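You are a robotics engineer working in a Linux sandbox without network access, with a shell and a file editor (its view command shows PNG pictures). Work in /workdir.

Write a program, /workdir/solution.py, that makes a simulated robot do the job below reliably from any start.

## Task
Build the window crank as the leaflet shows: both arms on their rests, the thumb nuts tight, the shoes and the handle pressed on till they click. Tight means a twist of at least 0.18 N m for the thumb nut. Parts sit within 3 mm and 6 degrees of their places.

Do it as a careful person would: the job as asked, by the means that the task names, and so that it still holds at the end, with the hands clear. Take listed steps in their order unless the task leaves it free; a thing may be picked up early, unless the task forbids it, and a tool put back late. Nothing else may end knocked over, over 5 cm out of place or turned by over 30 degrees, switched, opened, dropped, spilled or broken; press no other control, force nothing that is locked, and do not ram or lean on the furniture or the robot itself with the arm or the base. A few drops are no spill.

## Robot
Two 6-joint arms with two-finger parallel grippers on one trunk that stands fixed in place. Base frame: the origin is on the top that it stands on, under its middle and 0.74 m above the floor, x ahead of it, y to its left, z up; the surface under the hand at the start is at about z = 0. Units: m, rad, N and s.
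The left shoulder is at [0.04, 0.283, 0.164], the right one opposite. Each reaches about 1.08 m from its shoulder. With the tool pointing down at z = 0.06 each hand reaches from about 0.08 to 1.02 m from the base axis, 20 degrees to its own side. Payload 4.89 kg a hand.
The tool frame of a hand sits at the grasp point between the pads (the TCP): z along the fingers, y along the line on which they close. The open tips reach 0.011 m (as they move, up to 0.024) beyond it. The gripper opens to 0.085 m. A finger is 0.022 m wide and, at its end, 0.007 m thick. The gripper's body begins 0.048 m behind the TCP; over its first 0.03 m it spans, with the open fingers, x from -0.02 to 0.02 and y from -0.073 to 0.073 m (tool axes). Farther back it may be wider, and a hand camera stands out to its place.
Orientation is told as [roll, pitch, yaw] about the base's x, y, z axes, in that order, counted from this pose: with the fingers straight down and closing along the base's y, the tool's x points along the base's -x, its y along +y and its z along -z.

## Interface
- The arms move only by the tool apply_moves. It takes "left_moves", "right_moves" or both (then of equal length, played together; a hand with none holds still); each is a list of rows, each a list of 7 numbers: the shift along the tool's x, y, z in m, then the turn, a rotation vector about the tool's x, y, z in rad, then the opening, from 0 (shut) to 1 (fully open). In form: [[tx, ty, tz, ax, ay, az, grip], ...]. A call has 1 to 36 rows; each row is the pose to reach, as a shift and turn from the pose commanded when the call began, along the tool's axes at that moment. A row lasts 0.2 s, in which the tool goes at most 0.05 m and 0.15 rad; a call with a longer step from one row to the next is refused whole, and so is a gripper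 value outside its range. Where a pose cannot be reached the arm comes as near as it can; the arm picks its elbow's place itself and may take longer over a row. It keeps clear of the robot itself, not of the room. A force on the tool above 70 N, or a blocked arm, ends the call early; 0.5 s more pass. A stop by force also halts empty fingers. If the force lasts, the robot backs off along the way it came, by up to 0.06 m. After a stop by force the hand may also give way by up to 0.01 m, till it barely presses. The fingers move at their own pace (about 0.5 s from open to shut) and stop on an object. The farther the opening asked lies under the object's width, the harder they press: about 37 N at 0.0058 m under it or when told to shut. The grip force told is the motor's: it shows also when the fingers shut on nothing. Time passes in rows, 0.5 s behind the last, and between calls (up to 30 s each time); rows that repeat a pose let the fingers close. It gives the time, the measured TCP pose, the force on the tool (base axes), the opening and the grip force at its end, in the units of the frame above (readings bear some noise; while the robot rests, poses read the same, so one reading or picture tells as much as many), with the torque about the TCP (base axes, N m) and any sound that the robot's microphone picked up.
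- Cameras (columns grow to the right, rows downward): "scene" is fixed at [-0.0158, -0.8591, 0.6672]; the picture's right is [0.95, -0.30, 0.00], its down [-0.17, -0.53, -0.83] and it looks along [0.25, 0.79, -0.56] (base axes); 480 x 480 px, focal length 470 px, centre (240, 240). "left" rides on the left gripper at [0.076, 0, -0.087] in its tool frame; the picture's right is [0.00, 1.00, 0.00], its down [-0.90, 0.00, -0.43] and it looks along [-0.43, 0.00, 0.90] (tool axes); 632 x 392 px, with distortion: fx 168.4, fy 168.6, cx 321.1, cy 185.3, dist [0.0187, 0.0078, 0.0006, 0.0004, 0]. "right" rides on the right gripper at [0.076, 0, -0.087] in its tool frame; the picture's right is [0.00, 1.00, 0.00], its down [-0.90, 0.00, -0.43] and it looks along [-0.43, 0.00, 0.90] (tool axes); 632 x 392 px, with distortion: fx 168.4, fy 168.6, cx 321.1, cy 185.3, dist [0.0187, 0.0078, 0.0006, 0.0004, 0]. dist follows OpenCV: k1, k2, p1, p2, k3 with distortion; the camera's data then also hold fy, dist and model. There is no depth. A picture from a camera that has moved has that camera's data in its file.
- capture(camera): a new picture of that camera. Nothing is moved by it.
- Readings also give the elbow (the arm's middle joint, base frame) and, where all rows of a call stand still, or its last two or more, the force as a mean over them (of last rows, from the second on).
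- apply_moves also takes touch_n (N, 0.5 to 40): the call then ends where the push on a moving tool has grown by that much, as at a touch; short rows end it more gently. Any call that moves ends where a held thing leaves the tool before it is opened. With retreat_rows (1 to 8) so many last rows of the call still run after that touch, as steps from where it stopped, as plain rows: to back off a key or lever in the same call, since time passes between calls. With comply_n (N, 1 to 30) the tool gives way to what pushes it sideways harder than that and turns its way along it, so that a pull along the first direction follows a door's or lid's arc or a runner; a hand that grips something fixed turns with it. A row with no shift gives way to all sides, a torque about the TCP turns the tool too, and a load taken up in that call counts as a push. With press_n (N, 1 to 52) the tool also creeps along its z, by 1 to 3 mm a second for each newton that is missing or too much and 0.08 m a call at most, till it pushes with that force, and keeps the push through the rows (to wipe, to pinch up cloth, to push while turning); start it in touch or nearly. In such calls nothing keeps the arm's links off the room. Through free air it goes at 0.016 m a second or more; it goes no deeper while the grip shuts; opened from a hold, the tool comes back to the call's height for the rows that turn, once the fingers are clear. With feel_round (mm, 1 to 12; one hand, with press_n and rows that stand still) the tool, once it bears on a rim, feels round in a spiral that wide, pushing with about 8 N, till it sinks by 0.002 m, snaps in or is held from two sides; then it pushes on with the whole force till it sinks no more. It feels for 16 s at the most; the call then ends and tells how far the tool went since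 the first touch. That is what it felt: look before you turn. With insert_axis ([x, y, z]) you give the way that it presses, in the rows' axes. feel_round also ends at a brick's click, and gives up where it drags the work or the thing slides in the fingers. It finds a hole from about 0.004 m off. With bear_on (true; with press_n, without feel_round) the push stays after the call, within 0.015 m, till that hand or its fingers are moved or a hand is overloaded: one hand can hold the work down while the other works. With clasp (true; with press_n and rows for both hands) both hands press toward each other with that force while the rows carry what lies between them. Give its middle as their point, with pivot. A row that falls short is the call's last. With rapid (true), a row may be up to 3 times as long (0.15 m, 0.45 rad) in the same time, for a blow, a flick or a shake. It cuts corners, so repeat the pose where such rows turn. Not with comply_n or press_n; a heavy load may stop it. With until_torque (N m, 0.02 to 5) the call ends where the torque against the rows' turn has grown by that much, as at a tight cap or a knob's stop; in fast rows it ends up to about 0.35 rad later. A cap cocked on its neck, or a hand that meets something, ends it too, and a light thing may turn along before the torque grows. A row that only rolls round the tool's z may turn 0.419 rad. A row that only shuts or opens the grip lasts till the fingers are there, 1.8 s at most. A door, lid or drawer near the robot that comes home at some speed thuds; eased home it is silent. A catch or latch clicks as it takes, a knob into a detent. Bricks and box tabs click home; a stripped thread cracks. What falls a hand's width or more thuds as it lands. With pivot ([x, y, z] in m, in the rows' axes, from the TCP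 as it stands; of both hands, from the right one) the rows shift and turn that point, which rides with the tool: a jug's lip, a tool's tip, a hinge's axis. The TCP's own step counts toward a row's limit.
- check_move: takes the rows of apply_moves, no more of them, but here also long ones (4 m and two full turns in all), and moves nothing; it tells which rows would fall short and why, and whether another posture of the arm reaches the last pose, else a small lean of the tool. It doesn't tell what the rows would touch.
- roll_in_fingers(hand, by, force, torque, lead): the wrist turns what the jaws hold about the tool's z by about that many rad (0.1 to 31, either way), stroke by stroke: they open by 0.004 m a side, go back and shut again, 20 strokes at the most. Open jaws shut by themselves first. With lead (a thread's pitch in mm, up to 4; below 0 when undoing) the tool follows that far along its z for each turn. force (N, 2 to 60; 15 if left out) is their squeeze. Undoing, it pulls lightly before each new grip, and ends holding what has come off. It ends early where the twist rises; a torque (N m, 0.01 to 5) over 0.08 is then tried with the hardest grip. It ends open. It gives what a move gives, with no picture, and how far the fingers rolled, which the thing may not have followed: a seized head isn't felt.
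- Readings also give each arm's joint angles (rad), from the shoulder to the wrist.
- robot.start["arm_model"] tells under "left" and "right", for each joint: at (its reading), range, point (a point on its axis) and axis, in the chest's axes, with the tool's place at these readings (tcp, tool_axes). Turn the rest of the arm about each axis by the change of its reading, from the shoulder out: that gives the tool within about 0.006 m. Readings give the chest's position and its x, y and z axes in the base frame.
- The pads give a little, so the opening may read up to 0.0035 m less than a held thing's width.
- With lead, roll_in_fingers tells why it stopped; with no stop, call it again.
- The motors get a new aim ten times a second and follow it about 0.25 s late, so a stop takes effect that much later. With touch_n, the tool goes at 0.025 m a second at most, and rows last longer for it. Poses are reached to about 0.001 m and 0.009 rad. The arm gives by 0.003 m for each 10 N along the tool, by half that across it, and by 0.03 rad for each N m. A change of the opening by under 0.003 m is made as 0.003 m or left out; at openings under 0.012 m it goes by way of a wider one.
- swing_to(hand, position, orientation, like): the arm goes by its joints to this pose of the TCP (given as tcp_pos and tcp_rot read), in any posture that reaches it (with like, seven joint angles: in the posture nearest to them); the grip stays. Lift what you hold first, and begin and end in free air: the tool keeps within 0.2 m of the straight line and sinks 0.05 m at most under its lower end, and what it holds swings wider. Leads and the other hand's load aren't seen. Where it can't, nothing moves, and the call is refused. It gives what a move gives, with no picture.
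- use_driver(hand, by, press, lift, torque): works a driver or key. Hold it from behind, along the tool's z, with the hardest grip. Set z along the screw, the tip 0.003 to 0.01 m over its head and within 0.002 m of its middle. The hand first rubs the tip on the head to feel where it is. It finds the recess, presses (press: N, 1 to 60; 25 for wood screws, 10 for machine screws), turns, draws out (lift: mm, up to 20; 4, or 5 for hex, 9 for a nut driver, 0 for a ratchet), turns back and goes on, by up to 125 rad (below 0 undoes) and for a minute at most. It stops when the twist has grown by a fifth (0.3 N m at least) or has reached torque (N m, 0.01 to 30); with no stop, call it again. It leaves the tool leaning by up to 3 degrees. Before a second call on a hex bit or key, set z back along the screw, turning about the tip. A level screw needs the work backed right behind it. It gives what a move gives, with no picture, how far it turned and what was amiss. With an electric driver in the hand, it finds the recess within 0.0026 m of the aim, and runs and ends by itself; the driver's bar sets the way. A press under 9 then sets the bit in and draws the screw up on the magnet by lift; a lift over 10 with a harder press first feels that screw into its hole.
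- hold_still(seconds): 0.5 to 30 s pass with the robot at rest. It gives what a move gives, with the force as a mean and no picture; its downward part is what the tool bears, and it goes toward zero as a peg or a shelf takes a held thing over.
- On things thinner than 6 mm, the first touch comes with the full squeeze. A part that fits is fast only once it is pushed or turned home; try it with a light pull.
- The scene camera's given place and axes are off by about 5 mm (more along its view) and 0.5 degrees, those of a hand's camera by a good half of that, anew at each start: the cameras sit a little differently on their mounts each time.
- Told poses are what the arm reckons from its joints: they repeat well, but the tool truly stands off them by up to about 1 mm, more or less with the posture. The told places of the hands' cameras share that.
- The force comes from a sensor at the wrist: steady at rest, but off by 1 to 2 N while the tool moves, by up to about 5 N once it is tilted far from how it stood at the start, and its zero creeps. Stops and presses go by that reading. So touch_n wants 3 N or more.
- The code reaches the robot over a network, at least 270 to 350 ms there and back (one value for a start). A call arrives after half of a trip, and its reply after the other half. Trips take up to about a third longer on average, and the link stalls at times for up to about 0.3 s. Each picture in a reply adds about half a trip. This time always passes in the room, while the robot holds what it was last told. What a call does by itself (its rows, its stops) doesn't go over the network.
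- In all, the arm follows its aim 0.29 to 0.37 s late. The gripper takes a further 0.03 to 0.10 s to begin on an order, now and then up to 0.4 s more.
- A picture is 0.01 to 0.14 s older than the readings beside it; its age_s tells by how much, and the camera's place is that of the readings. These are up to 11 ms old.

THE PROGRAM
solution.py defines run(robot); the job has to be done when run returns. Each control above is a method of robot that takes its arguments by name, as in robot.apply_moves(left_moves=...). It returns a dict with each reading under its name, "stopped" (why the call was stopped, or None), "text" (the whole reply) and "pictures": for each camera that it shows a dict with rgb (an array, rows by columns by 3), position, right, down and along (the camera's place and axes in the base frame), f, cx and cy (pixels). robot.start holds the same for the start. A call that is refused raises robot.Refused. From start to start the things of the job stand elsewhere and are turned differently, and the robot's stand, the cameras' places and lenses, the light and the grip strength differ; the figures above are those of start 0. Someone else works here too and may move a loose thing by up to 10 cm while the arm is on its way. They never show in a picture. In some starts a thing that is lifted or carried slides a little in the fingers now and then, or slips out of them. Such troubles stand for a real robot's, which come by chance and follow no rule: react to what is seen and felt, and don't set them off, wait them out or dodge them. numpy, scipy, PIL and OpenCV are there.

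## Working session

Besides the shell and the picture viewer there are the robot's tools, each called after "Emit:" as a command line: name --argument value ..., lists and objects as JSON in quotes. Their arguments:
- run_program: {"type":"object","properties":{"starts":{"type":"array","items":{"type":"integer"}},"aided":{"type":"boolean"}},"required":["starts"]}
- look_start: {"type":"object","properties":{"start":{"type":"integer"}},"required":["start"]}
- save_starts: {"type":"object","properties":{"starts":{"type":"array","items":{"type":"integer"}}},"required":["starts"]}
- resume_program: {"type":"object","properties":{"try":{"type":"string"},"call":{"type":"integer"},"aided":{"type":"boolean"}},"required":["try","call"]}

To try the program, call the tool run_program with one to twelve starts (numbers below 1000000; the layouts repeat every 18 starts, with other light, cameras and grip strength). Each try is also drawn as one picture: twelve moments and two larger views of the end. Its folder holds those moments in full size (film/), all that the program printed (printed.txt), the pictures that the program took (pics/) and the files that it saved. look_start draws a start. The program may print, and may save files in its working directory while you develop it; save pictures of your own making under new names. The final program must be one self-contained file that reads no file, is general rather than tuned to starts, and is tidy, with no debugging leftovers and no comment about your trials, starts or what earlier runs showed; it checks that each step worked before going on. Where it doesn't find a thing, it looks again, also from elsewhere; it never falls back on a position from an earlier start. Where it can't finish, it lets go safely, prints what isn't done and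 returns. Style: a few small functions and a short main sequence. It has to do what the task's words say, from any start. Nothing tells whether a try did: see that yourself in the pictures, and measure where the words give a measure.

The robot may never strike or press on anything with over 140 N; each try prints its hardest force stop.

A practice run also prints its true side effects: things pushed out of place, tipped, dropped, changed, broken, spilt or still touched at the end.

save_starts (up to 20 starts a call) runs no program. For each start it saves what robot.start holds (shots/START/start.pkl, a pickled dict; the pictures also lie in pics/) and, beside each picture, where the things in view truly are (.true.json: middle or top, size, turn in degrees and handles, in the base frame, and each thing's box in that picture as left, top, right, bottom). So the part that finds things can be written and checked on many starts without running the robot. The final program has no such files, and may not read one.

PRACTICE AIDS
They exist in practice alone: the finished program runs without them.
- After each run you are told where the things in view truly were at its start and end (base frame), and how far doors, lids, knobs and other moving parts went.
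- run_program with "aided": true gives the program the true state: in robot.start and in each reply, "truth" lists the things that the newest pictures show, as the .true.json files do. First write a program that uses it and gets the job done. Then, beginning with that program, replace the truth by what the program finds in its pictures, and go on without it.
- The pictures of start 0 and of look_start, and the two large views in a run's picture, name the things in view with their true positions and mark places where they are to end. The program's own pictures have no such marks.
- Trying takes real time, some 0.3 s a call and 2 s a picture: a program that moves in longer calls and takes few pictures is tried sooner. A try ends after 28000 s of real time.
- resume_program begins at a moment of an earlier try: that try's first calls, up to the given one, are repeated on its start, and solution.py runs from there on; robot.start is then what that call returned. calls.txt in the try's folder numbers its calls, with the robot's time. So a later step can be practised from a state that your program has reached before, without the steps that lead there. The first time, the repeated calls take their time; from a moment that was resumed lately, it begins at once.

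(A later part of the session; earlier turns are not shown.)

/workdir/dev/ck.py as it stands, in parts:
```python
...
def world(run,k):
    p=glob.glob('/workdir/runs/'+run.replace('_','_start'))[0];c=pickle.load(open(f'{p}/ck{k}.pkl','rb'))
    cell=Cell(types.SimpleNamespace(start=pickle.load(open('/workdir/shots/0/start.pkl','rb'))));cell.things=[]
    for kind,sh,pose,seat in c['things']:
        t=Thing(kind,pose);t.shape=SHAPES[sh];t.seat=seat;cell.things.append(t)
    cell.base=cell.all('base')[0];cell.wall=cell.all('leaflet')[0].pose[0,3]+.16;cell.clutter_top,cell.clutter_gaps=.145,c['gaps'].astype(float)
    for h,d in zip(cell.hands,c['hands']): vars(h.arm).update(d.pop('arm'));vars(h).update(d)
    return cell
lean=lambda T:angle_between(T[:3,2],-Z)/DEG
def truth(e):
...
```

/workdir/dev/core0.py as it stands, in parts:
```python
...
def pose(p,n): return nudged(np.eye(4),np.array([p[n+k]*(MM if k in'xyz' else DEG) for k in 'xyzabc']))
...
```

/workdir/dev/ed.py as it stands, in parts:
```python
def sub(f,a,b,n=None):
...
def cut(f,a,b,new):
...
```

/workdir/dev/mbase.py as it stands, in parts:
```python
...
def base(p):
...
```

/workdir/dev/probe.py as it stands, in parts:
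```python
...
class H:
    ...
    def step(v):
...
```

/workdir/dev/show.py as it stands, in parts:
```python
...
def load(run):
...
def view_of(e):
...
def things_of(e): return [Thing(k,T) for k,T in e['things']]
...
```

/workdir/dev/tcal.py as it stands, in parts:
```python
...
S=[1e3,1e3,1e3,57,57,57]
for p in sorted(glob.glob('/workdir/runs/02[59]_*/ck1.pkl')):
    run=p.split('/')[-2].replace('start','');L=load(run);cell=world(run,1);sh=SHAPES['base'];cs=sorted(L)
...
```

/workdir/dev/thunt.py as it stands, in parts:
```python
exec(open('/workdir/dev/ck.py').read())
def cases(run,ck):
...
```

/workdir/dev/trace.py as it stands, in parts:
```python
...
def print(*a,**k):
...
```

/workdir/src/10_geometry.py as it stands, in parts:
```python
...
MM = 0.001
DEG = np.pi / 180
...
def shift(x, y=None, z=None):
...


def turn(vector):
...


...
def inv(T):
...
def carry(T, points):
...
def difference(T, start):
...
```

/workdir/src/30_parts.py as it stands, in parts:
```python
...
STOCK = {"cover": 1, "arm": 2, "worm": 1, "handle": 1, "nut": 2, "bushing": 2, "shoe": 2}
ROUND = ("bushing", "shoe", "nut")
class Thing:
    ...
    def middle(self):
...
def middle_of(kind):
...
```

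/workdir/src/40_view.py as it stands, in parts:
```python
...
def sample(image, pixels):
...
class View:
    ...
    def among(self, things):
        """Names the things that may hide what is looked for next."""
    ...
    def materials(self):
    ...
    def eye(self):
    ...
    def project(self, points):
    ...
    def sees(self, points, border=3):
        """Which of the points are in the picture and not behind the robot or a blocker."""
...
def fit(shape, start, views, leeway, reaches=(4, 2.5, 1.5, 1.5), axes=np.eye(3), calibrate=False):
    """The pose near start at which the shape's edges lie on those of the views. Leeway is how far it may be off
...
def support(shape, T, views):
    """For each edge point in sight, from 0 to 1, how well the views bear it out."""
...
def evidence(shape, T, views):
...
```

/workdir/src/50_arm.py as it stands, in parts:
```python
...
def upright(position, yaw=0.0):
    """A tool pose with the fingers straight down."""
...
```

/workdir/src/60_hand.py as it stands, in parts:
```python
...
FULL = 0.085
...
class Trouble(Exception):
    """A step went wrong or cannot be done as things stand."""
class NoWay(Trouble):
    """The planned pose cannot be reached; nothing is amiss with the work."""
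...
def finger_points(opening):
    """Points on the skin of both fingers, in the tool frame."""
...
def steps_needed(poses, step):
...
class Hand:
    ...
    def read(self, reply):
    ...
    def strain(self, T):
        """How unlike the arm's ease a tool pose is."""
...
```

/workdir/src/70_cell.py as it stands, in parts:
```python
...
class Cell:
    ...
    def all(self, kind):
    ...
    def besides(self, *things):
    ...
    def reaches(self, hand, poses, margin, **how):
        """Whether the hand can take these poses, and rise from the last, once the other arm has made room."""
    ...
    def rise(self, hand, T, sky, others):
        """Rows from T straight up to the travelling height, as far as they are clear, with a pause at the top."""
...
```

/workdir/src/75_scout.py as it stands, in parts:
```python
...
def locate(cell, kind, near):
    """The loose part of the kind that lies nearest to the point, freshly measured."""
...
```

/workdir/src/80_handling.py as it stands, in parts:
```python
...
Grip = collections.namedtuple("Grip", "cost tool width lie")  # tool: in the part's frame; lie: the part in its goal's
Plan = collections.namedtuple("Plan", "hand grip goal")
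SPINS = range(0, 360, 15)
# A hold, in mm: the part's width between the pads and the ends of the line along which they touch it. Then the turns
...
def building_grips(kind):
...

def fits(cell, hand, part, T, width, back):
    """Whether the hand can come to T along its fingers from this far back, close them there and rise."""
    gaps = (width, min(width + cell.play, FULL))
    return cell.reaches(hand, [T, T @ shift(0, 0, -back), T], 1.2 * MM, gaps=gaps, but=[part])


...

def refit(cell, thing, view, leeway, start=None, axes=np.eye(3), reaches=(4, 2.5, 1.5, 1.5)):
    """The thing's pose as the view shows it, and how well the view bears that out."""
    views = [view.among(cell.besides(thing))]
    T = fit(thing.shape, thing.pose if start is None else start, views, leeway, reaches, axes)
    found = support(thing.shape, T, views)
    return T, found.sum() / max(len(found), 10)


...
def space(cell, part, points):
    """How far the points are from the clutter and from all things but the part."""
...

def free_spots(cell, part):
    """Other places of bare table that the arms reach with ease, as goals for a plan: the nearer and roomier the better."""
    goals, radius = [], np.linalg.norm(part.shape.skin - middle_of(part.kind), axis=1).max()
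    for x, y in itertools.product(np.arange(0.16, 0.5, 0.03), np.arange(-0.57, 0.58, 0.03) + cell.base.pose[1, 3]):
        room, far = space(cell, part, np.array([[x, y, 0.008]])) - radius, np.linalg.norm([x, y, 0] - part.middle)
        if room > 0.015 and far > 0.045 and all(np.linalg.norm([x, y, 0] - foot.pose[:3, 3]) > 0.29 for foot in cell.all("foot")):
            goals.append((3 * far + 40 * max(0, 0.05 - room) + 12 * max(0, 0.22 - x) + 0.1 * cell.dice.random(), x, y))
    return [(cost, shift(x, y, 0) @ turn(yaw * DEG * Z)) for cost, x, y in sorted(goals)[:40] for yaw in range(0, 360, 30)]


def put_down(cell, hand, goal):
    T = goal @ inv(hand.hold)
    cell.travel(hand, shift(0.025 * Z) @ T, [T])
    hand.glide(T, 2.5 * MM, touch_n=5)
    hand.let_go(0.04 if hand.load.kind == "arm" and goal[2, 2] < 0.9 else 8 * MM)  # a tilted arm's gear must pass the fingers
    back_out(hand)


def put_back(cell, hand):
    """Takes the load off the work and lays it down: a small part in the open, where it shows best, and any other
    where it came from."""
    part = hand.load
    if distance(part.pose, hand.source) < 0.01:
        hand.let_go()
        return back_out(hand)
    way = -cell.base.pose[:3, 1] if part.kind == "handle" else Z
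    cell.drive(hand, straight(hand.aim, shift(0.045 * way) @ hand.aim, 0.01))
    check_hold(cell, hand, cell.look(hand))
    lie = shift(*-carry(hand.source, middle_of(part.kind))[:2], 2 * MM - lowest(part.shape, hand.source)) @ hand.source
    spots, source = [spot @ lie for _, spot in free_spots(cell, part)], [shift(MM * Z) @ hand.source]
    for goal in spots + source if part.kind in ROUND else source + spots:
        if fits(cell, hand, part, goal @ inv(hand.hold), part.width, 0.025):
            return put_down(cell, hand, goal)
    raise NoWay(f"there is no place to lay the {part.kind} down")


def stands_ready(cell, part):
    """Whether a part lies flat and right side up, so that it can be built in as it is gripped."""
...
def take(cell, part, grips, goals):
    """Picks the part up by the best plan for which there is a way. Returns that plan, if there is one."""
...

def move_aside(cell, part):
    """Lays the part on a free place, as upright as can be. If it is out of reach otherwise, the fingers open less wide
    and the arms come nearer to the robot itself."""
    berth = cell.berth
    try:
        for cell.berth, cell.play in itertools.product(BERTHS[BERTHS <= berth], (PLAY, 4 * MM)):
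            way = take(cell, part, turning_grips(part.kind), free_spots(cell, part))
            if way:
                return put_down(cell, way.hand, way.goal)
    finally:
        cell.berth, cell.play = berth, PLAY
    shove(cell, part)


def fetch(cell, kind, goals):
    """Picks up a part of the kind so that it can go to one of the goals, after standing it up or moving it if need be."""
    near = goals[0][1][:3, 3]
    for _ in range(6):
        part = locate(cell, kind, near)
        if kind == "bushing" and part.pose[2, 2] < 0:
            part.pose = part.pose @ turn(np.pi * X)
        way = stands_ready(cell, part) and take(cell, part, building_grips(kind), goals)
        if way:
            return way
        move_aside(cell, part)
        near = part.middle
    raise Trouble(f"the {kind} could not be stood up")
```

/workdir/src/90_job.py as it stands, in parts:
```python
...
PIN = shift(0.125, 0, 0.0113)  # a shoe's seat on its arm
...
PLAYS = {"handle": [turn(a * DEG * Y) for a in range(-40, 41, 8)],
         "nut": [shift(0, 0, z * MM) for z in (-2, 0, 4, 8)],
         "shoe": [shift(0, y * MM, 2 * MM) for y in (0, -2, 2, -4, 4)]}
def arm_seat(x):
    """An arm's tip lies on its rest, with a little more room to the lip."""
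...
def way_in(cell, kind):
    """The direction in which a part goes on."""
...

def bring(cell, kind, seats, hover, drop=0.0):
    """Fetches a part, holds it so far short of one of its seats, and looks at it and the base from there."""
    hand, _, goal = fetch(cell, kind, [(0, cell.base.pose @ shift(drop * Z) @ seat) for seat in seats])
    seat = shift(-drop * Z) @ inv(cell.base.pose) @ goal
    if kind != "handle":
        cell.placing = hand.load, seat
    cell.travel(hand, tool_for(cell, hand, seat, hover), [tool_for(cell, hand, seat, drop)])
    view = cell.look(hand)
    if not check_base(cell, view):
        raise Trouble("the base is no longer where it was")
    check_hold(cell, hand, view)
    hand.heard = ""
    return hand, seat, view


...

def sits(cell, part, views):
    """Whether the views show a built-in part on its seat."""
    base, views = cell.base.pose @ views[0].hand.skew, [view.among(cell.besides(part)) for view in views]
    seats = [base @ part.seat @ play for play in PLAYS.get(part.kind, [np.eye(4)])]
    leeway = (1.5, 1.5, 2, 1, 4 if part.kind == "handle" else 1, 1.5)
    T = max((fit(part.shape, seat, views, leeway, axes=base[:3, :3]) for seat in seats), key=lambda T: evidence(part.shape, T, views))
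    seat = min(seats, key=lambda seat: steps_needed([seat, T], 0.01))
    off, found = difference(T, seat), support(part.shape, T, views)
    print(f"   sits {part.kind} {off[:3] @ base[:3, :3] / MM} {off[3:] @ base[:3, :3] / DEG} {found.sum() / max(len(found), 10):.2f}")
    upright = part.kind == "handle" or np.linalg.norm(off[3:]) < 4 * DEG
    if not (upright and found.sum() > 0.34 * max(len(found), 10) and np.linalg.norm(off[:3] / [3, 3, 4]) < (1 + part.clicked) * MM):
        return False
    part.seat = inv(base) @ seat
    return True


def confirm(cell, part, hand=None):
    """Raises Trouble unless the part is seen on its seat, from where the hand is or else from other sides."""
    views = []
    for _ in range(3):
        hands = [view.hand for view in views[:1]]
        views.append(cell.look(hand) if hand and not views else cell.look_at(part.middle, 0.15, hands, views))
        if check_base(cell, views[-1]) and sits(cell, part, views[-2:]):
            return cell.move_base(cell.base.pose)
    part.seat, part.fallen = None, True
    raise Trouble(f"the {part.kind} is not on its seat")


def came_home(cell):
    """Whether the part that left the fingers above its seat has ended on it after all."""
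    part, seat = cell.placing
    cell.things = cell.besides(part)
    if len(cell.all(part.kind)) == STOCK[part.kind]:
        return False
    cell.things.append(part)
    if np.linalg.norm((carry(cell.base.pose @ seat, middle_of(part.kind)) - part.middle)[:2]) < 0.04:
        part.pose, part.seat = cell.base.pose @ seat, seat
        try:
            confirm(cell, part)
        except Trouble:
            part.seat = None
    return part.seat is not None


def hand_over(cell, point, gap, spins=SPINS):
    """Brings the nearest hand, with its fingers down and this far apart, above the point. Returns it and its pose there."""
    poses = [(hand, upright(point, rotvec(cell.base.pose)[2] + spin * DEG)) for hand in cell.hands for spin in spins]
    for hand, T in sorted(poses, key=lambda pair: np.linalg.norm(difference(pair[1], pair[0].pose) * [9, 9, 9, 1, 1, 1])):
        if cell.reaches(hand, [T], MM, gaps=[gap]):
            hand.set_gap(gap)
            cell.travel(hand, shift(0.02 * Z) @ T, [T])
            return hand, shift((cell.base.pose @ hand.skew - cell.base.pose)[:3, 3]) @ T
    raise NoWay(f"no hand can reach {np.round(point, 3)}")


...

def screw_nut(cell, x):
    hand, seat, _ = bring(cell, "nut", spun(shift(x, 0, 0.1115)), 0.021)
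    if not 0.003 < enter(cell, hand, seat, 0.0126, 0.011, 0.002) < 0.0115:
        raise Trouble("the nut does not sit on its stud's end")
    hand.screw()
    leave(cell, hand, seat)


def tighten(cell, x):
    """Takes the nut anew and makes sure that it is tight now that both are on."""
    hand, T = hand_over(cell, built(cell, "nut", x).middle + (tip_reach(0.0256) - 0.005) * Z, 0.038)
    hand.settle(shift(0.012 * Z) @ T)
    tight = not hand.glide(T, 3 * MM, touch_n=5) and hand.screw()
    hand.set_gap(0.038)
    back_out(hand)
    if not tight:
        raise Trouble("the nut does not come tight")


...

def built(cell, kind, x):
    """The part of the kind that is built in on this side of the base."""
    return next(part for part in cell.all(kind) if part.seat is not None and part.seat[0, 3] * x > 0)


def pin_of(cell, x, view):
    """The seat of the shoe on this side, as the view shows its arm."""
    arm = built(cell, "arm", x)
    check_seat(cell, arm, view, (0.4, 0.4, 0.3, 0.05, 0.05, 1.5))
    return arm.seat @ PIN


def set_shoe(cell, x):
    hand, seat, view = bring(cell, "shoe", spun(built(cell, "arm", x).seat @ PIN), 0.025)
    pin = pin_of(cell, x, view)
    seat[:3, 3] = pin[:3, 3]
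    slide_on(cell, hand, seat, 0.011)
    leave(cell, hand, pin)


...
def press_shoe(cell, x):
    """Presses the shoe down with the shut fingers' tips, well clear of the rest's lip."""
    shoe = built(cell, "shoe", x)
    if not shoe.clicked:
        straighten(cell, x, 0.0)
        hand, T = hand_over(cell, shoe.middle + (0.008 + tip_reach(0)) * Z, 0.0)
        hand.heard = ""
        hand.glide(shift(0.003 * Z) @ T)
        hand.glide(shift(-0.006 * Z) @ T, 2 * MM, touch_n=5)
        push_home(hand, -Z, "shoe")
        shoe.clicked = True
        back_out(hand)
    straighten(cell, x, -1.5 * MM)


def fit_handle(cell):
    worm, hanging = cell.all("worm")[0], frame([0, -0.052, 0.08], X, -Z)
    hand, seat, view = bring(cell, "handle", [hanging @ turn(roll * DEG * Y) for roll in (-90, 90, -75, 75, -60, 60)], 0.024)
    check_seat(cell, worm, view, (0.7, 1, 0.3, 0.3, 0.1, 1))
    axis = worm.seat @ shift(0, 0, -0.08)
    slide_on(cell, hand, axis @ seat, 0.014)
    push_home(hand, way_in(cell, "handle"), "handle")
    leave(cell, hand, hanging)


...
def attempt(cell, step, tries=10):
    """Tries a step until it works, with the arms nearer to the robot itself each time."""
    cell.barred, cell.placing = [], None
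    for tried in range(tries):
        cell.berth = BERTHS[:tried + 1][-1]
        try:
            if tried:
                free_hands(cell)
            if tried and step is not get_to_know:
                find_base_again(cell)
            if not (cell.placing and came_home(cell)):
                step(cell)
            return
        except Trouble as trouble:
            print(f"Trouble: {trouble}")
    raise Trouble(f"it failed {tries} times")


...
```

```bash
cd /workdir && python3 - <<'E'
exec(open('dev/ed.py').read())
sub('80','''Plan = collections.namedtuple("Plan", "hand grip goal")
''','''Goal = collections.namedtuple("Goal", "cost pose approach", defaults=[0.025 * Z])  # approach: whence the part comes
Plan = collections.namedtuple("Plan", "hand grip goal")
''')
cut('80','def fits(','def refit(','''def fits(cell, hand, part, T, width, approach=0 * Z):
    """Whether the hand can come to T along its fingers and by the approach, work them there and rise."""
    poses, gaps = [T, shift(approach) @ T, T @ shift(0, 0, -0.035), T], (width, min(width + cell.play, FULL))
    return cell.reaches(hand, poses, 1.2 * MM, gaps=gaps, but=[part])


def delivers(cell, hand, part, grip, goal):
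    return fits(cell, hand, part, goal.pose @ grip.lie @ grip.tool, grip.width, goal.approach)


def plan(cell, part, grips, goals):
    """The best hand and grip with which the part can be taken where it lies and brought to one of the goals."""
    options, misses = [], 0
    for grip in grips:
        T = part.pose @ grip.tool
        if abs(T[2, 1]) < 0.42 and T[2, 2] < -0.45 and carry(T, finger_points(grip.width))[:, 2].min() > MM:
            cost = grip.cost + 3 * abs(T[2, 1]) + 0.3 * cell.dice.random()
            options += [(cost + hand.strain(T), hand, grip) for hand in cell.hands]
    for cost, hand, grip in sorted(options, key=lambda option: option[0]):
        if cost < np.inf and misses < 40 and fits(cell, hand, part, part.pose @ grip.tool, grip.width):
            costs = [goal.cost + hand.strain(goal.pose @ grip.lie @ grip.tool) for goal in goals]
            for k in np.argsort(costs)[:min(150, np.isfinite(costs).sum())]:
                if delivers(cell, hand, part, grip, goals[k]):
                    return Plan(hand, grip, goals[k].pose @ grip.lie)
            misses += 1
    return None


''')
cut('80','def free_spots(','def put_down(','''def free_spots(cell, part, hands):
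    """Other places of bare table that one of the hands reaches with ease, as goals: the nearer and roomier the better."""
    spots, radius = [], np.linalg.norm(part.shape.skin - middle_of(part.kind), axis=1).max()
    for x, y in itertools.product(np.arange(0.16, 0.5, 0.03), np.arange(-0.57, 0.58, 0.03) + cell.base.pose[1, 3]):
        room, far = space(cell, part, np.array([[x, y, 0.008]])) - radius, np.linalg.norm([x, y, 0] - part.middle)
        in_reach = any(hand.strain(upright([x, y, 0.25])) < np.inf for hand in hands)
        if room > 0.015 and far > 0.045 and in_reach and all(np.linalg.norm([x, y, 0] - foot.middle) > 0.29 for foot in cell.all("foot")):
            spots.append((3 * far + 40 * max(0, 0.05 - room) + 12 * max(0, 0.22 - x) + 0.1 * cell.dice.random(), x, y))
    return [Goal(cost, shift(x, y, 0) @ turn(yaw * DEG * Z)) for cost, x, y in sorted(spots)[:40] for yaw in range(0, 360, 30)]


''')
sub('80','''    spots, source = [spot @ lie for _, spot in free_spots(cell, part)], [shift(MM * Z) @ hand.source]
    for goal in spots + source if part.kind in ROUND else source + spots:
        if fits(cell, hand, part, goal @ inv(hand.hold), part.width, 0.025):
            return put_down(cell, hand, goal)
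''','''    spots, source = [spot.pose @ lie for spot in free_spots(cell, part, [hand])], [shift(MM * Z) @ hand.source]
    goals = spots + source if part.kind in ROUND else source + spots
    for goal in itertools.islice((goal for goal in goals if fits(cell, hand, part, goal @ inv(hand.hold), part.width)), 5):
        with contextlib.suppress(NoWay):
            return put_down(cell, hand, goal)
''')
sub('80','''def move_aside(cell, part):
    """Lays the part on a free place, as upright as can be. If it is out of reach otherwise, the fingers open less wide
    and the arms come nearer to the robot itself."""''','''def move_aside(cell, part, hands):
    """Lays the part on a free place for one of the hands, as upright as can be. If it is out of reach otherwise, the
    fingers open less wide and the arms come nearer to the robot itself."""''')
sub('80','free_spots(cell, part))\n','free_spots(cell, part, hands))\n')
cut('80','def fetch(','    raise Trouble(f"the {kind} could not be stood up")','''def builders(cell, part, goals):
    """The hands that could bring the part to one of the goals if it lay in the open, with the same side up if it is ready."""
    grips = [grip for grip in building_grips(part.kind) if not stands_ready(cell, part) or (part.pose @ grip.tool)[2, 2] < 0]
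    pairs = sorted(itertools.product(grips, goals), key=lambda _: cell.dice.random())[:300]
    hands = [hand for hand in cell.hands if any(delivers(cell, hand, part, *pair) for pair in pairs)]
    if not hands:
        raise NoWay(f"no hand can bring the {part.kind} to its seat")
    return hands


def fetch(cell, kind, goals):
    """Picks up a part of the kind so that it can go to one of the goals, after standing it up or moving it if need be."""
    near = goals[0].pose[:3, 3]
    for _ in range(6):
        part = locate(cell, kind, near)
        if kind == "bushing" and part.pose[2, 2] < 0:
            part.pose = part.pose @ turn(np.pi * X)
        way = stands_ready(cell, part) and take(cell, part, building_grips(kind), goals)
        if way:
            return way
        move_aside(cell, part, builders(cell, part, goals))
        near = part.middle
''')
sub('90','''    hand, _, goal = fetch(cell, kind, [(0, cell.base.pose @ shift(drop * Z) @ seat) for seat in seats])
''','''    approach = (drop - hover) * way_in(cell, kind)
    hand, _, goal = fetch(cell, kind, [Goal(0, cell.base.pose @ shift(drop * Z) @ seat, approach) for seat in seats])
''')
E
cat dev/ed.py; tail -22 src/80_handling.py; grep -n "fits(\|free_spots(" src/*.py | cut -c1-150; cat src/30_parts.py | sed -n 1,109p
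```

```text
def sub(f,a,b,n=None):
    f='/workdir/'+f if '/' in f else __import__('glob').glob(f'/workdir/src/{f}*')[0]
    s=open(f).read();assert a in s,(f,a);assert n or s.count(a)==1,('many',f,a);open(f,'w').write(s.replace(a,b))
def cut(f,a,b,new):
    f='/workdir/'+f if '/' in f else __import__('glob').glob(f'/workdir/src/{f}*')[0]
    s=open(f).read();i=s.index(a);j=s.index(b,i+1) if b else len(s);open(f,'w').write(s[:i]+new+s[j:])
    pairs = sorted(itertools.product(grips, goals), key=lambda _: cell.dice.random())[:300]
    hands = [hand for hand in cell.hands if any(delivers(cell, hand, part, *pair) for pair in pairs)]
    if not hands:
        raise NoWay(f"no hand can bring the {part.kind} to its seat")
    return hands


def fetch(cell, kind, goals):
    """Picks up a part of the kind so that it can go to one of the goals, after standing it up or moving it if need be."""
    near = goals[0].pose[:3, 3]
    for _ in range(6):
        part = locate(cell, kind, near)
        if kind == "bushing" and part.pose[2, 2] < 0:
            part.pose = part.pose @ turn(np.pi * X)
        way = stands_ready(cell, part) and take(cell, part, building_grips(kind), goals)
        if way:
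            return way
        move_aside(cell, part, builders(cell, part, goals))
        near = part.middle
    raise Trouble(f"the {kind} could not be stood up")


src/80_handling.py:78:def fits(cell, hand, part, T, width, approach=0 * Z):
src/80_handling.py:85:    return fits(cell, hand, part, goal.pose @ grip.lie @ grip.tool, grip.width, goal.approach)
src/80_handling.py:97:        if cost < np.inf and misses < 40 and fits(cell, hand, part, part.pose @ grip.tool, grip.width):
src/80_handling.py:165:def free_spots(cell, part, hands):
src/80_handling.py:195:    spots, source = [spot.pose @ lie for spot in free_spots(cell, part, [hand])], [shift(MM * Z) @ hand.source]
src/80_handling.py:197:    for goal in itertools.islice((goal for goal in goals if fits(cell, hand, part, goal @ inv(hand.hold), part.width)), 5):
src/80_handling.py:267:            way = take(cell, part, turning_grips(part.kind), free_spots(cell, part, hands))
# ---------------------------------------------------------------- the things of the job

def base_shape():
    """x runs along the base, and the crank side is at -y."""
    s = Shape("wood", 3).box((-180, 180), (-45, 45), (0, 62))
    s.made_of("grey").box((-172.4, 172.4), (-30.6, 30.6), (62, 65)).outline(172.4, 30.6, 65)
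    for k, j in itertools.product((-1, 1), repeat=2):
        s.box((k * 5.75, k * 49.9), (j * 25.9, j * 30.1), (65, 90.1), edges=True).ring((k * 100, j * 20, 67.7), Z, 3)
    for k in (-1, 1):
        s.box((-5.75, 5.75), (k * 25.9, k * 30.1), (65, 75), edges=True)
        s.rod((k * 31.5, 0, 65), (k * 31.5, 0, 111.7), 3.85, (True, False)).ring((k * 31.5, 0, 112.7), Z, 2.9)
        s.box((k * 146.5, k * 167.4), (-10.3, 11), (65, 77.3), edges=True)
        s.box((k * 146.5, k * 167.4), (-12.6, -10.3), (65, 83.2), edges=True)
    return s


def arm_shape():
    s = Shape("grey", 2).rod((0, 0, 0), (0, 0, 4), 22, (False, False), False).ring((0, 0, 4), Z, 4.1)
    s.ring((0, 0, 4), Z, 22.2, 35, 45).ring((0, 0, 4), Z, 22.2, -80, 45).ring((126.9, 0, 4), Z, 8.2, -90, 180)
    for k in (-1, 1):
        s.line((20, k * 11.8, 4), (35.3, k * 8.2, 4), (126.9, k * 8.2, 4))
    s.box((20, 133), (-8, 8), (0, 4))
    return s.rod((125, 0, 4), (125, 0, 14), 3.5, (False, False), False)


def worm_shape():
    s = Shape("brass").rod((0, -24.7, 0), (0, 24.7, 0), 7.8).made_of("grey")
    return s.rod((0, 24.7, 0), (0, 35.6, 0), 5, (False, True)).rod((0, -24.7, 0), (0, -66, 0), 4.6, (False, True))


def handle_shape():
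    """The socket's mouth is at the origin and faces +y; the arm runs along x."""
    s = Shape("grey").rod((0, 0, 0), (0, -22, 0), 9.35).ring((0, 0, 0), Y, 5.5)
    s.box((9.35, 57.5), (-21.3, -15.2), (-4.6, 4.6), edges=True)
    return s.rod((53, -25, 0), (53, -43, 0), 9.45, (False, False)).rod((53, -43, 0), (53, -46.2, 0), 6.8, (False, True), False)


def cover_shape():
    s = Shape("grey", 2).box((-56.1, 56.1), (-29.1, 29.1), (10, 18), edges=True)
    for k in (-1, 1):
        s.rod((k * 31.5, 0, 0), (k * 31.5, 0, 10), 9, (False, False), False).ring((k * 31.5, 0, 18), Z, 4.5)
    return s


def board_shape(*blocks):
    s = Shape("wood", 4).box((-90, 90), (-145, 145), (0, 9)).outline(90, 145, 9)
    for xs, y, top in blocks:
        s.box(xs, (y - 4, y + 4), (9, top))
    return s


def leaflet_shape():
    """Its foot lies along x, and it leans back towards +y."""
    s = Shape("grey", 6).box((-210, 210), (0, 172), (0, 297), place=turn(-27 * DEG * X))
    return s.line((-210, 67, 132), (-210, 0, 0), (210, 0, 0), (210, 67, 132))


def bored(shape, radius, *heights):
    for z in heights:
        shape.ring((0, 0, z), Z, radius)
    return shape


SHAPES = {
    "base": base_shape(),
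    "leaflet": leaflet_shape(),
    "foot": Shape().rod((0, 0, 0), (0, 0, 30), 76),
    "board": board_shape(),
    "gear board": board_shape(*[((-79, 79), y, 21) for y in (-15, 83, 121)]),
    "worm board": board_shape(*[((-62, -38), y, 26) for y in (61, 119)]),
    "worm": worm_shape(),
    "arm": arm_shape(),
    "cover": cover_shape(),
    "handle": handle_shape(),
    "bushing": bored(Shape("white", 1).rod((0, 0, -6), (0, 0, 6), 10.75), 4.55, -6, 6),
    "shoe": bored(Shape("black", 1).rod((0, 0, -7), (0, 0, 5.5), 8.8, (True, False)).rod((0, 0, 5.5), (0, 0, 6.5), 8.1, (False, True), False),
                  4.6, -7),
    "nut": bored(Shape("brass", 1).rod((0, 0, -5.2), (0, 0, 5.2), 12.8).rod((0, 0, -11.4), (0, 0, -5.2), 6.6, (True, False)),
                 4.15, -11.4, 5.5),
}
# For the flat parts: the edges that only one side has, and the turn that brings the other side up.
TELLS = {"arm": (Shape().box((20, 133), (-8, 8), (0, 4)).rod((125, 0, 4), (125, 0, 14), 3.5), shift(4 * MM * Z) @ turn(np.pi * X)),
         "cover": (Shape().box((-56, 56), (-29, 29), (10, 18)).rod((-31.5, 0, 0), (-31.5, 0, 10), 9).rod((31.5, 0, 0), (31.5, 0, 10), 9),
                   shift(28 * MM * Z) @ turn(np.pi * X))}
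STOCK = {"cover": 1, "arm": 2, "worm": 1, "handle": 1, "nut": 2, "bushing": 2, "shoe": 2}
ROUND = ("bushing", "shoe", "nut")


class Thing:
    """Something on the bench. A part that has been built in has a seat: its pose in the base's frame."""

    def __init__(self, kind, pose):
        self.kind, self.pose, self.seat = kind, pose, None
        self.shape = SHAPES[kind]
        self.width = 0.0  # between the pads, while it is held
        self.clicked = False
        self.fallen = False  # it may lie anyhow, and on the work as well

    @property
    def middle(self):
        return carry(self.pose, middle_of(self.kind))


@functools.cache
def middle_of(kind):
    skin = SHAPES[kind].skin
    return np.zeros(3) if kind in ROUND else (skin.min(0) + skin.max(0)) / 2
```

```bash
cd /workdir && cat dev/show.py; cat src/20_shape.py | sed -n 1,60p; ls runs/047_start148/pics | head -3; du -sh runs
```

```text
# show.py RUN call[:zoomwidth] ... ; draws the fits of these pictures
exec(open('/workdir/dev/core.py').read())
np.set_printoptions(suppress=True,linewidth=170,precision=1)
def load(run):
    run=glob.glob(f'/workdir/runs/{run}*' if '_' not in run else '/workdir/runs/'+run.replace('_','_start'))[0];L={}
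    fs=sorted([f for f in glob.glob(run+'/pics/*.png') if '/000_' not in f],key=lambda f:int(f.split('/')[-1].split('_')[0]))
    E=pickle.load(open(run+'/log.pkl','rb'))
    if len(fs)!=len(E): print('pictures',len(fs),'entries',len(E))
    for e,f in zip(E[::-1],fs[::-1]):
        e['file']=f;L[e['call']]=e
    return L
def view_of(e):
    f=e['file']
    pic=dict(e['pic'],rgb=cv2.imread(f)[...,::-1].copy())
    return View(pic,types.SimpleNamespace(mount=e['mount'],opening=e['opening'],table_hue=e['hue'],side=e['side']),e['balls'].astype(float))
def things_of(e): return [Thing(k,T) for k,T in e['things']]
if __name__=='__main__':
    L=load(sys.argv[1]);ims=[]
    for a in sys.argv[2:]:
        c,*o=a.split(':');e=L[int(c)];v=view_of(e);items=[(SHAPES[k],T) for k,T in e['fits']]
        if 'n' in o: items=[]
        if 'all' in o: items=[(SHAPES[k],T) for k,T in e['things'] if k!='foot']
        w=[int(x) for x in o if x.isdigit()]
        if w:
            P=carry(e['fits'][-1][1],middle_of(e['fits'][-1][0])) if e['fits'] and 't' not in o else carry(v.tool,[0,0,.04])
            im=draw(v,items,P,w[0],w[0]*392/632,632/w[0]);im=cv2.resize(im,(632,392))
        else:
            P=carry(v.camera,[-.03,.06,1]);im=draw(v,items,P,632,392,1)
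        cv2.putText(im,a,(4,14),0,.5,(255,255,0));ims.append(im)
    save('/tmp/a.png',grid(ims,2 if len(ims)<5 else 3))
# ---------------------------------------------------------------- shapes

Solid = collections.namedtuple("Solid", "place half round material")


class Shape:
    """A thing as boxes and rods, with points along the edges that a picture shows. Given in mm."""

    def __init__(self, material=None, spacing=1.5):
        self.material, self.spacing = material, spacing
        self.solids, self.rods = [], []
        self.points, self.tangents = np.zeros((2, 0, 3))

    def made_of(self, material):
        self.material = material
        return self

    def _along(self, length):
        n = max(2, round(length / self.spacing))
        return (np.arange(n)[:, None] + 0.5) / n

    def _add(self, points, tangents):
        self.points = np.r_[self.points, points * MM]
        self.tangents = np.r_[self.tangents, np.broadcast_to(tangents, points.shape)]
        return self

    def line(self, *corners):
        corners = np.array(corners, float)
        for a, b in zip(corners, corners[1:]):
            self._add(a + self._along(np.linalg.norm(b - a)) * (b - a), unit(b - a))
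        return self

    def outline(self, x, y, z):
        return self.line((x, y, z), (x, -y, z), (-x, -y, z), (-x, y, z), (x, y, z))

    def ring(self, centre, axis, radius, start=0, sweep=360):
        u = square_to(axis) if sweep == 360 else X
        v = np.cross(axis, u)
        a = (start + sweep * self._along(sweep * DEG * radius)) * DEG
        return self._add(centre + radius * (np.cos(a) * u + np.sin(a) * v), np.cos(a) * v - np.sin(a) * u)

    def box(self, xs, ys, zs, edges=False, place=np.eye(4)):
        low, high = np.sort(np.array([xs, ys, zs], float)).T
        self.solids.append(Solid(place @ shift((low + high) / 2 * MM), (high - low) / 2 * MM, False, self.material))
        for a, b in itertools.combinations(itertools.product(xs, ys, zs), 2):
            if edges and np.count_nonzero(np.subtract(a, b)) == 1:
                self.line(a, b)
        return self

    def rod(self, a, b, radius, rims=(True, True), sides=True):
        a, b = np.array(a, float), np.array(b, float)
        axis, length = unit(b - a), np.linalg.norm(b - a)
        self.solids.append(Solid(frame((a + b) / 2 * MM, axis, square_to(axis)),
                                 np.array([radius, radius, length / 2]) * MM, True, self.material))
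        if sides:
            self.rods.append(((a + self._along(length) * (b - a)) * MM, axis, radius * MM))
        for end in itertools.compress((a, b), rims):
            self.ring(end, axis, radius)
        return self

000_left.json
000_left.png
000_right.json
6.5G	runs
```

```bash
cd /workdir && cat dev/core.py | head -20; cat > /tmp/s1.py <<'E'
exec(open('/workdir/dev/ck.py').read())
import sys
print0=print
res=[]
def share(part,T,views):
    solid=part.shape.solids[0]
    pts=carry(T@solid.place,np.array(list(itertools.product((-.55,0,.55),repeat=3)))*solid.half)
    out=[]
    for v in views:
        p=pts[v.sees(pts)]
        if len(p): out+=list(sample(v.materials[solid.material].astype(np.float32),v.project(p)[None])[0])
    return np.mean(out) if out else -1
for d in sorted(glob.glob('/workdir/runs/04[1-7]_start*/ck15.pkl')):
    run=d.split('/')[-2].replace('_start','_')
    p=os.path.dirname(d)
    if not os.path.exists(p+'/ck1.pkl') or run=='047_148': continue
    L=load(run);cell=world(run,15)
    calls={k:pickle.load(open(f'{p}/ck{k}.pkl','rb'))['calls'] for k in range(1,16)}
    for kind,x,k in (('nut',-1,7),('nut',1,8),('shoe',-1,11),('shoe',1,13),('bushing',-1,2),('bushing',1,3)):
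        part=built(cell,kind,x)
        lo,hi=dict(nut=(7,16),shoe=(6,16),bushing=(1,4))[kind]
        n={0:0,1:0}
        for c,e in sorted(L.items()):
            if c<calls[lo] or (hi<16 and c>calls[hi]) or calls[k]<c<calls[k+1]-1 or e['opening']<.025: continue
            v=view_of(e);v.hand.skew=[h for h in cell.hands if h.side==e['side']][0].skew
            if np.linalg.norm(v.eye-part.middle)>.24 or not v.sees(part.middle[None],20)[0]: continue
            B=[T for kk,T in e['things'] if kk=='base'][0]
            on=int(c>=calls[k+1]-1)
            if n[on]>=3: continue
            n[on]+=1
            others=[t for t in things_of(e) if np.linalg.norm(t.middle-part.middle)>.01 or t.kind!=kind]
            v.among(others)
            base=B@v.hand.skew
            s0=part.seat if kind!='shoe' else arm_seat(x*.0315)@PIN
            seats=[base@s0@pl for pl in PLAYS.get(kind,[np.eye(4)])]
            T=max((fit(part.shape,s,[v],(1.5,1.5,2,1,1,1.5),axes=base[:3,:3]) for s in seats),key=lambda T:evidence(part.shape,T,[v]))
            f=support(part.shape,T,[v])
            res.append((kind,on,f.sum()/max(len(f),10),share(part,T,[v]),run,c))
pickle.dump(res,open('/tmp/s1.pkl','wb'))
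np.set_printoptions(precision=2,suppress=True)
for kind in ROUND:
    for on in (0,1):
        r=np.array([x[2:4] for x in res if x[0]==kind and x[1]==on and x[3]>=0])
        if len(r): print(kind,on,len(r),'support',np.percentile(r[:,0],[0,5,50,95,100]),'share',np.percentile(r[:,1],[0,5,25,50,75,95,100]))
E
time ./py /tmp/s1.py 2>&1 | tail
```

```text
import os,gc,glob,pickle,sys,time,types
for f in sorted(glob.glob('/workdir/src/*.py')): exec(compile(open(f).read(),f,'exec'))
NAMES={'crank operator base':'base','gear parts board':'gear board','worm parts board':'worm board','worm shaft':'worm','gear arm':'arm','gear cover':'cover','crank handle':'handle','slide shoe':'shoe','thumb nut':'nut','bushing':'bushing','leaflet':'leaflet'}
def data(s,cal=True):
    gc.collect()
    d=pickle.load(open(glob.glob(f'/workdir/runs/00[78]_start{s}/data.pkl')[0],'rb'))
    H={k:types.SimpleNamespace(side=k,mount=MOUNT.copy(),arm=Arm(d['start'],k),table_hue=None) for k in('left','right')}
    for e in d['log']:
        h=H[e['side']];h.opening=e['opening']
        if h.table_hue is None: h.table_hue=table_hue(e['pic']['rgb'])
        B=[]
        for g,q in zip(H.values(),e['angles']): B+=g.arm.chain(q)[1:3 if g is h else 4]
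        e['v']=View(e['pic'],h,np.concatenate(B)+[0,0,0,.012])
    d['H']=H;d['get']=lambda k:[t for t in d['truth'] if NAMES.get(t['name'])==k]
    d['views']=lambda tag,side=None:[e['v'] for e in d['log'] if e['tag']==tag and side in(None,e['side'])]
    b=d['get']('base')[0];d['B']=shift(*b['centre'][:2],0)@turn(b['yaw']*DEG*Z)
    if cal:
        for k,h in H.items(): h.base=fit(SHAPES['base'],d['B'],d['views']('cal',k),(5,5,.5,.1,.1,2),(6,4,3,2,1.5,1.5),calibrate=True)
    return d
def draw(v,items,P,w,h,z,gain=None):
bushing 0 42 support [0.02 0.03 0.09 0.17 0.17] share [0.69 0.75 0.9  0.95 0.99 1.   1.  ]
bushing 1 72 support [0.19 0.37 0.59 0.8  0.9 ] share [0.69 0.72 0.84 0.92 0.97 0.99 1.  ]
shoe 0 82 support [0.03 0.12 0.24 0.38 0.53] share [0.   0.   0.01 0.06 0.16 0.3  0.61]
shoe 1 132 support [0.36 0.42 0.55 0.69 0.74] share [0.25 0.6  0.92 0.97 0.99 1.   1.  ]
nut 0 86 support [0.01 0.03 0.11 0.17 0.19] share [0. 0. 0. 0. 0. 0. 0.]
nut 1 131 support [0.15 0.66 0.76 0.87 0.91] share [0.25 0.92 0.96 0.98 1.   1.   1.  ]
real	2m36.939s
user	2m35.470s
sys	0m0.951s
```

```bash
cd /workdir && python3 - <<'E'
import pickle
r=pickle.load(open('/tmp/s1.pkl','rb'))
f=lambda x:(round(x[2],2),round(float(x[3]),2),x[4],x[5])
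print('neg',[f(x) for x in sorted((x for x in r if x[0]=='shoe' and not x[1]),key=lambda x:-x[3])[:7]])
print('neg',[f(x) for x in sorted((x for x in r if x[0]=='shoe' and not x[1]),key=lambda x:-x[2])[:7]])
print('pos',[f(x) for x in sorted((x for x in r if x[0]=='shoe' and x[1]),key=lambda x:x[3])[:12]])
print('nut',[f(x) for x in sorted((x for x in r if x[0]=='nut' and x[1]),key=lambda x:x[3])[:4]])
E
sed -n 164,200p runs/047_start148/trace.txt | cut -c1-170
```

```text
neg [(np.float64(0.18), 0.61, '047_147', 315), (np.float64(0.13), 0.46, '041_133', 311), (np.float64(0.23), 0.4, '041_129', 218), (np.float64(0.22), 0.34, '041_129', 271), (np.float64(0.19), 0.3, '047_146', 418), (np.float64(0.1), 0.29, '041_126', 424), (np.float64(0.28), 0.28, '041_127', 239)]
neg [(np.float64(0.53), 0.0, '041_131', 311), (np.float64(0.44), 0.11, '047_149', 609), (np.float64(0.4), 0.01, '041_127', 230), (np.float64(0.38), 0.01, '042_136', 349), (np.float64(0.38), 0.1, '047_145', 309), (np.float64(0.37), 0.0, '041_132', 231), (np.float64(0.35), 0.0, '047_135', 550)]
pos [(np.float64(0.63), 0.25, '041_127', 461), (np.float64(0.68), 0.32, '047_145', 667), (np.float64(0.66), 0.33, '041_127', 465), (np.float64(0.59), 0.46, '047_150', 1203), (np.float64(0.63), 0.5, '041_130', 417), (np.float64(0.58), 0.57, '047_150', 1206), (np.float64(0.51), 0.6, '041_132', 482), (np.float64(0.55), 0.61, '047_149', 780), (np.float64(0.7), 0.61, '041_127', 481), (np.float64(0.6), 0.62, '047_146', 587), (np.float64(0.63), 0.64, '047_150', 1221), (np.float64(0.55), 0.64, '041_132', 485)]
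nut [(np.float64(0.73), 0.25, '042_140', 794), (np.float64(0.7), 0.57, '047_139', 515), (np.float64(0.82), 0.76, '041_128', 351), (np.float64(0.19), 0.83, '041_131', 617)]
== step 11 at call 521
shoe on
 #528 inspect shoe True [492.3 292.9   7.9] tilt0 2s ERR[ 0.3 -0.1  0.7] t0/0
  plan shoe 0s left cost0.5 lean0/0 goal[362.5 165.8  88.8] tilt0
  #535 refit shoe d[-0.5 -0.5  0.3] r[-0. -0.  0.] s0.59 ERR[-0.2 -0.5  1. ] t0/0
  #539 refit shoe held d[-0.2 -0.1 -0. ] r[-0.1  0.1 -0. ] s0.36 ERR[-0.2 -0.7 -1. ] t0/0
  #540 picked o17.5
  #543 INJECTED drop at row 7
Trouble: the shoe slipped out of the fingers
  #552 refit base d[ 0.1 -0.9  0.1] r[ 0.  -0.  -0.3] s0.59 ERR[-0.1 -1.7 -0.3] t0/0
   sits shoe [-1.7  1.1 -1.4] [-0.1  0.1 -0. ] 0.36
== step 12 at call 552
shoe clicked
  #555 refit base d[-0.1  0.1 -0. ] r[-0.  0. -0.] s0.56 ERR[-0.1 -1.6 -0.4] t0/0
  #555 refit arm held d[ 0.2  0.  -0. ] r[-0.  -0.  -0.2] s0.75 ERR[ 3.   0.6 -0.6] t0/0
   pin [-156.3    1.3   91. ]
   1.0:1:0.0   1.6:2:0.0   1.6:7:0.0   1.7:15:0.0   2.0:27:0.0   2.1:43:0.0
Trouble: the shoe did not click
  #576 refit base d[-0.  -0.7  0.1] r[-0.  -0.  -0.3] s0.54 ERR[-0.1 -0.7 -0.3] t0/0
  #576 refit arm held d[ 0.1  0.1 -0. ] r[-0.  -0.   0.1] s0.76 ERR[ 3.2  0.6 -0.6] t0/0
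   pin [-156.2    1.1   90.9]
   0.6:1:0.0   1.9:3:0.0   1.9:8:0.0   2.0:13:0.0   2.1:30:0.0   2.2:38:0.0
Trouble: the shoe did not click
  #597 refit base d[ 0.  -1.1  0.1] r[ 0.  -0.  -0.3] s0.57 ERR[-0.  -0.9 -0.3] t0/0
  #597 refit arm held d[0.  0.2 0. ] r[-0.  -0.   0.2] s0.79 ERR[ 3.4  0.8 -0.7] t0/0
   pin [-156.2    0.9   90.9]
   0.8:1:0.0   1.5:4:0.0   1.5:10:0.0   1.6:15:0.0   1.7:30:0.0   1.8:45:0.0
Trouble: the shoe did not click
  #618 refit base d[ 0.1 -0.9  0.1] r[-0.   0.  -0.2] s0.59 ERR[ 0.1 -0.8 -0.5] t0/0
  #618 refit arm held d[ 0.1 -0.2 -0.1] r[-0.  -0.   0.2] s0.76 ERR[ 3.3  0.5 -0.9] t0/0
   pin [-156.1    0.4   90.8]
   1.2:0:0.0   1.4:2:0.0   1.5:8:0.0   1.5:14:0.0   1.6:34:0.0   1.7:46:0.0
Trouble: the shoe did not click
  #639 refit base d[ 0.2 -0.8  0.2] r[ 0.  -0.  -0.3] s0.56 ERR[ 0.1 -0.8 -0.5] t0/0
  #639 refit arm held d[0.1 0.4 0.1] r[-0.  -0.   0.4] s0.76 ERR[ 3.1  1.6 -0.9] t0/0
   pin [-156.1   -0.2   90.9]
  #655 refit base d[-0.5 -0.5  0.1] r[ 0.  -0.   0.2] s0.67 ERR[-0.5 -1.3 -0.5] t0/0
```

```bash
cd /workdir && python3 - <<'E'
exec(open('dev/ed.py').read())
cut('90','def sits(','def confirm(','''def has_colour(part, T, views):
    """Whether the views show the part's material where it would be at this pose."""
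    solid = part.shape.solids[0]
    points = carry(T @ solid.place, solid.half * list(itertools.product((-0.55, 0, 0.55), repeat=3)))
    found = np.concatenate([sample(view.materials[solid.material], view.project(points)[None])[0, view.sees(points)] for view in views])
    return found.sum() > 0.2 * len(found)


def sits(cell, part, views):
    """Whether the views show a built-in part on its seat."""
    base, views = cell.base.pose @ views[0].hand.skew, [view.among(cell.besides(part)) for view in views]
    seats = [base @ part.seat @ play for play in PLAYS.get(part.kind, [np.eye(4)])]
    leeway = (1.5, 1.5, 2, 1, 4 if part.kind == "handle" else 1, 1.5)
    T = max((fit(part.shape, seat, views, leeway, axes=base[:3, :3]) for seat in seats), key=lambda T: evidence(part.shape, T, views))
    seat = min(seats, key=lambda seat: steps_needed([seat, T], 0.01))
    off, found = difference(T, seat), support(part.shape, T, views)
    print(f"   sits {part.kind} {off[:3] @ base[:3, :3] / MM} {off[3:] @ base[:3, :3] / DEG} {found.sum() / max(len(found), 10):.2f}")
    there = found.sum() > 0.34 * max(len(found), 10) and (part.kind not in ROUND or has_colour(part, T, views))
    upright = part.kind == "handle" or np.linalg.norm(off[3:]) < 4 * DEG
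    if not (there and upright and np.linalg.norm(off[:3] / [3, 3, 4]) < (1 + part.clicked) * MM):
        return False
    part.seat = inv(base) @ seat
    return True


''')
cut('90','def came_home(','def hand_over(','''def review(cell, part, seat):
    """Notes whether the part that was being built in when something went wrong is on its seat or not."""
    if part.clicked and part.seat is not None:
        return
    cell.things = cell.besides(part)
    if len(cell.all(part.kind)) < STOCK[part.kind]:
        cell.things.append(part)
        if np.linalg.norm((carry(cell.base.pose @ seat, middle_of(part.kind)) - part.middle)[:2]) < 0.04:
            part.pose, part.seat = cell.base.pose @ seat, seat
            try:
                confirm(cell, part)
            except Trouble:
                part.seat = None


def built(cell, kind, x=0.0):
    """The part of the kind that is built in, on this side of the base if there are two."""
    return next((part for part in cell.all(kind) if part.seat is not None and part.seat[0, 3] * x >= 0), None)


''')
cut('90','''def built(cell, kind, x):
    """The part of the kind that is built in on this side''','def pin_of(','')
sub('90','''drop=0.0):
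    hand, seat, _ = bring(cell, kind, seats, max(''','''drop=0.0):
    if built(cell, kind, seats[0][0, 3]):
        return
    hand, seat, _ = bring(cell, kind, seats, max(''')
sub('90','''def screw_nut(cell, x):
''','''def screw_nut(cell, x):
    if built(cell, "nut", x):
        return
''')
sub('90','''    hand, T = hand_over(cell, built(cell, "nut", x).middle + (tip''','''    screw_nut(cell, x)
    nut = built(cell, "nut", x)
    cell.placing = nut, nut.seat
    hand, T = hand_over(cell, nut.middle + (tip''')
sub('90','''def set_shoe(cell, x):
''','''def set_shoe(cell, x):
    if built(cell, "shoe", x):
        return
''')
sub('90','''    shoe = built(cell, "shoe", x)
    if not shoe.clicked:
''','''    set_shoe(cell, x)
    shoe = built(cell, "shoe", x)
    cell.placing = shoe, arm_seat(x) @ PIN
    if not shoe.clicked:
''')
sub('90','''def fit_handle(cell):
''','''def fit_handle(cell):
    if built(cell, "handle"):
        return
''')
sub('90','''            if not (cell.placing and came_home(cell)):
                step(cell)
            return
''','''            if cell.placing:
                review(cell, *cell.placing)
            return step(cell)
''')
E
grep -n "force on\|70 N\|N was\|blocked" runs/047_start149/trace.txt | cut -c1-330 | head; grep -n "70" runs/047_start149/calls.txt | head -3; head -3 runs/047_start149/calls.txt;  cat runs/047_start149/printed.txt | cut -c1-200 | tail -20
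```

```text
100:  #366 apply l {'touch_n': 5} p[305.1 170.6  36.4] f[-0.1  0.5 -0.6] o30.7 stopped in row 6 (left hand): the force on the tool passed its limit at 70 N (the readings are from after the stop)
70:70 182.3 s capture
170:170 426.5 s apply_moves
270:270 627.7 s check_move
1 1.1 s apply_moves
2 2.3 s apply_moves
3 2.6 s check_move
Trouble: the worm slipped out of the fingers
Trouble: the bushing slipped out of the fingers
Trouble: the fingers did not close on the bushing
Trouble: the bushing is no longer where it was
Trouble: the nut slipped out of the fingers
Trouble: the nut slipped out of the fingers
judge arm2 arm1 wor1 cov1 sho1 nut1 sho2 nut1 han1
cpu 318 calls 941
```

```bash
cd /workdir && sed -n 86,104p runs/047_start149/trace.txt | cut -c1-250; sed -n 358,368p runs/047_start149/calls.txt; ./py dev/show.py 047_149 364 364:120
```

```text
  plan bushing 1s None
  plan bushing 1s None
  plan bushing 1s None
  plan bushing 1s None
  plan bushing 1s None
  plan bushing 1s None
  plan bushing 1s None
  #332 shoved 3s to b[101.9 109.4  10.4]
   hunt bushing 3.09
   hunt bushing 2.81
 #351 HUNT bushing True b[146.3  60.    5. ] 20s ERR[ 0.7 -0.1 -0.8] t0/176
 #358 inspect bushing True [305.1 168.8   6. ] tilt0 3s ERR[ 0.1 -0.2  0. ] t0/0
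  plan bushing 0s left cost0.6 lean0/0 goal[337.9  43.5  89.8] tilt0
  #364 refit bushing d[0.1 1.5 0.1] r[-0. -0.  0.] s0.60 ERR[0.2 1.3 0.2] t0/0
  #366 apply l {'touch_n': 5} p[305.1 170.6  36.4] f[-0.1  0.5 -0.6] o30.7 stopped in row 6 (left hand): the force on the tool passed its limit at 70 N (the readings are from after the stop)
Trouble: the fingers did not close on the bushing
 #380 inspect bushing True [305.1 170.2   6. ] tilt180 3s ERR[0.1 1.2 0. ] t0/180
  plan bushing 0s right cost0.6 lean0/0 goal[337.6  43.   89.7] tilt0
  #386 refit bushing d[0. 0. 0.] r[ 0. -0.  0.] s0.00 ERR[0.1 1.2 0. ] t0/0
358 868.6 s capture
359 872.8 s apply_moves
360 873.3 s check_move
361 881.5 s apply_moves
362 881.9 s check_move
363 886.6 s apply_moves
364 887.0 s capture
365 888.5 s apply_moves
366 890.5 s apply_moves
367 891.9 s apply_moves
368 893.3 s apply_moves
```

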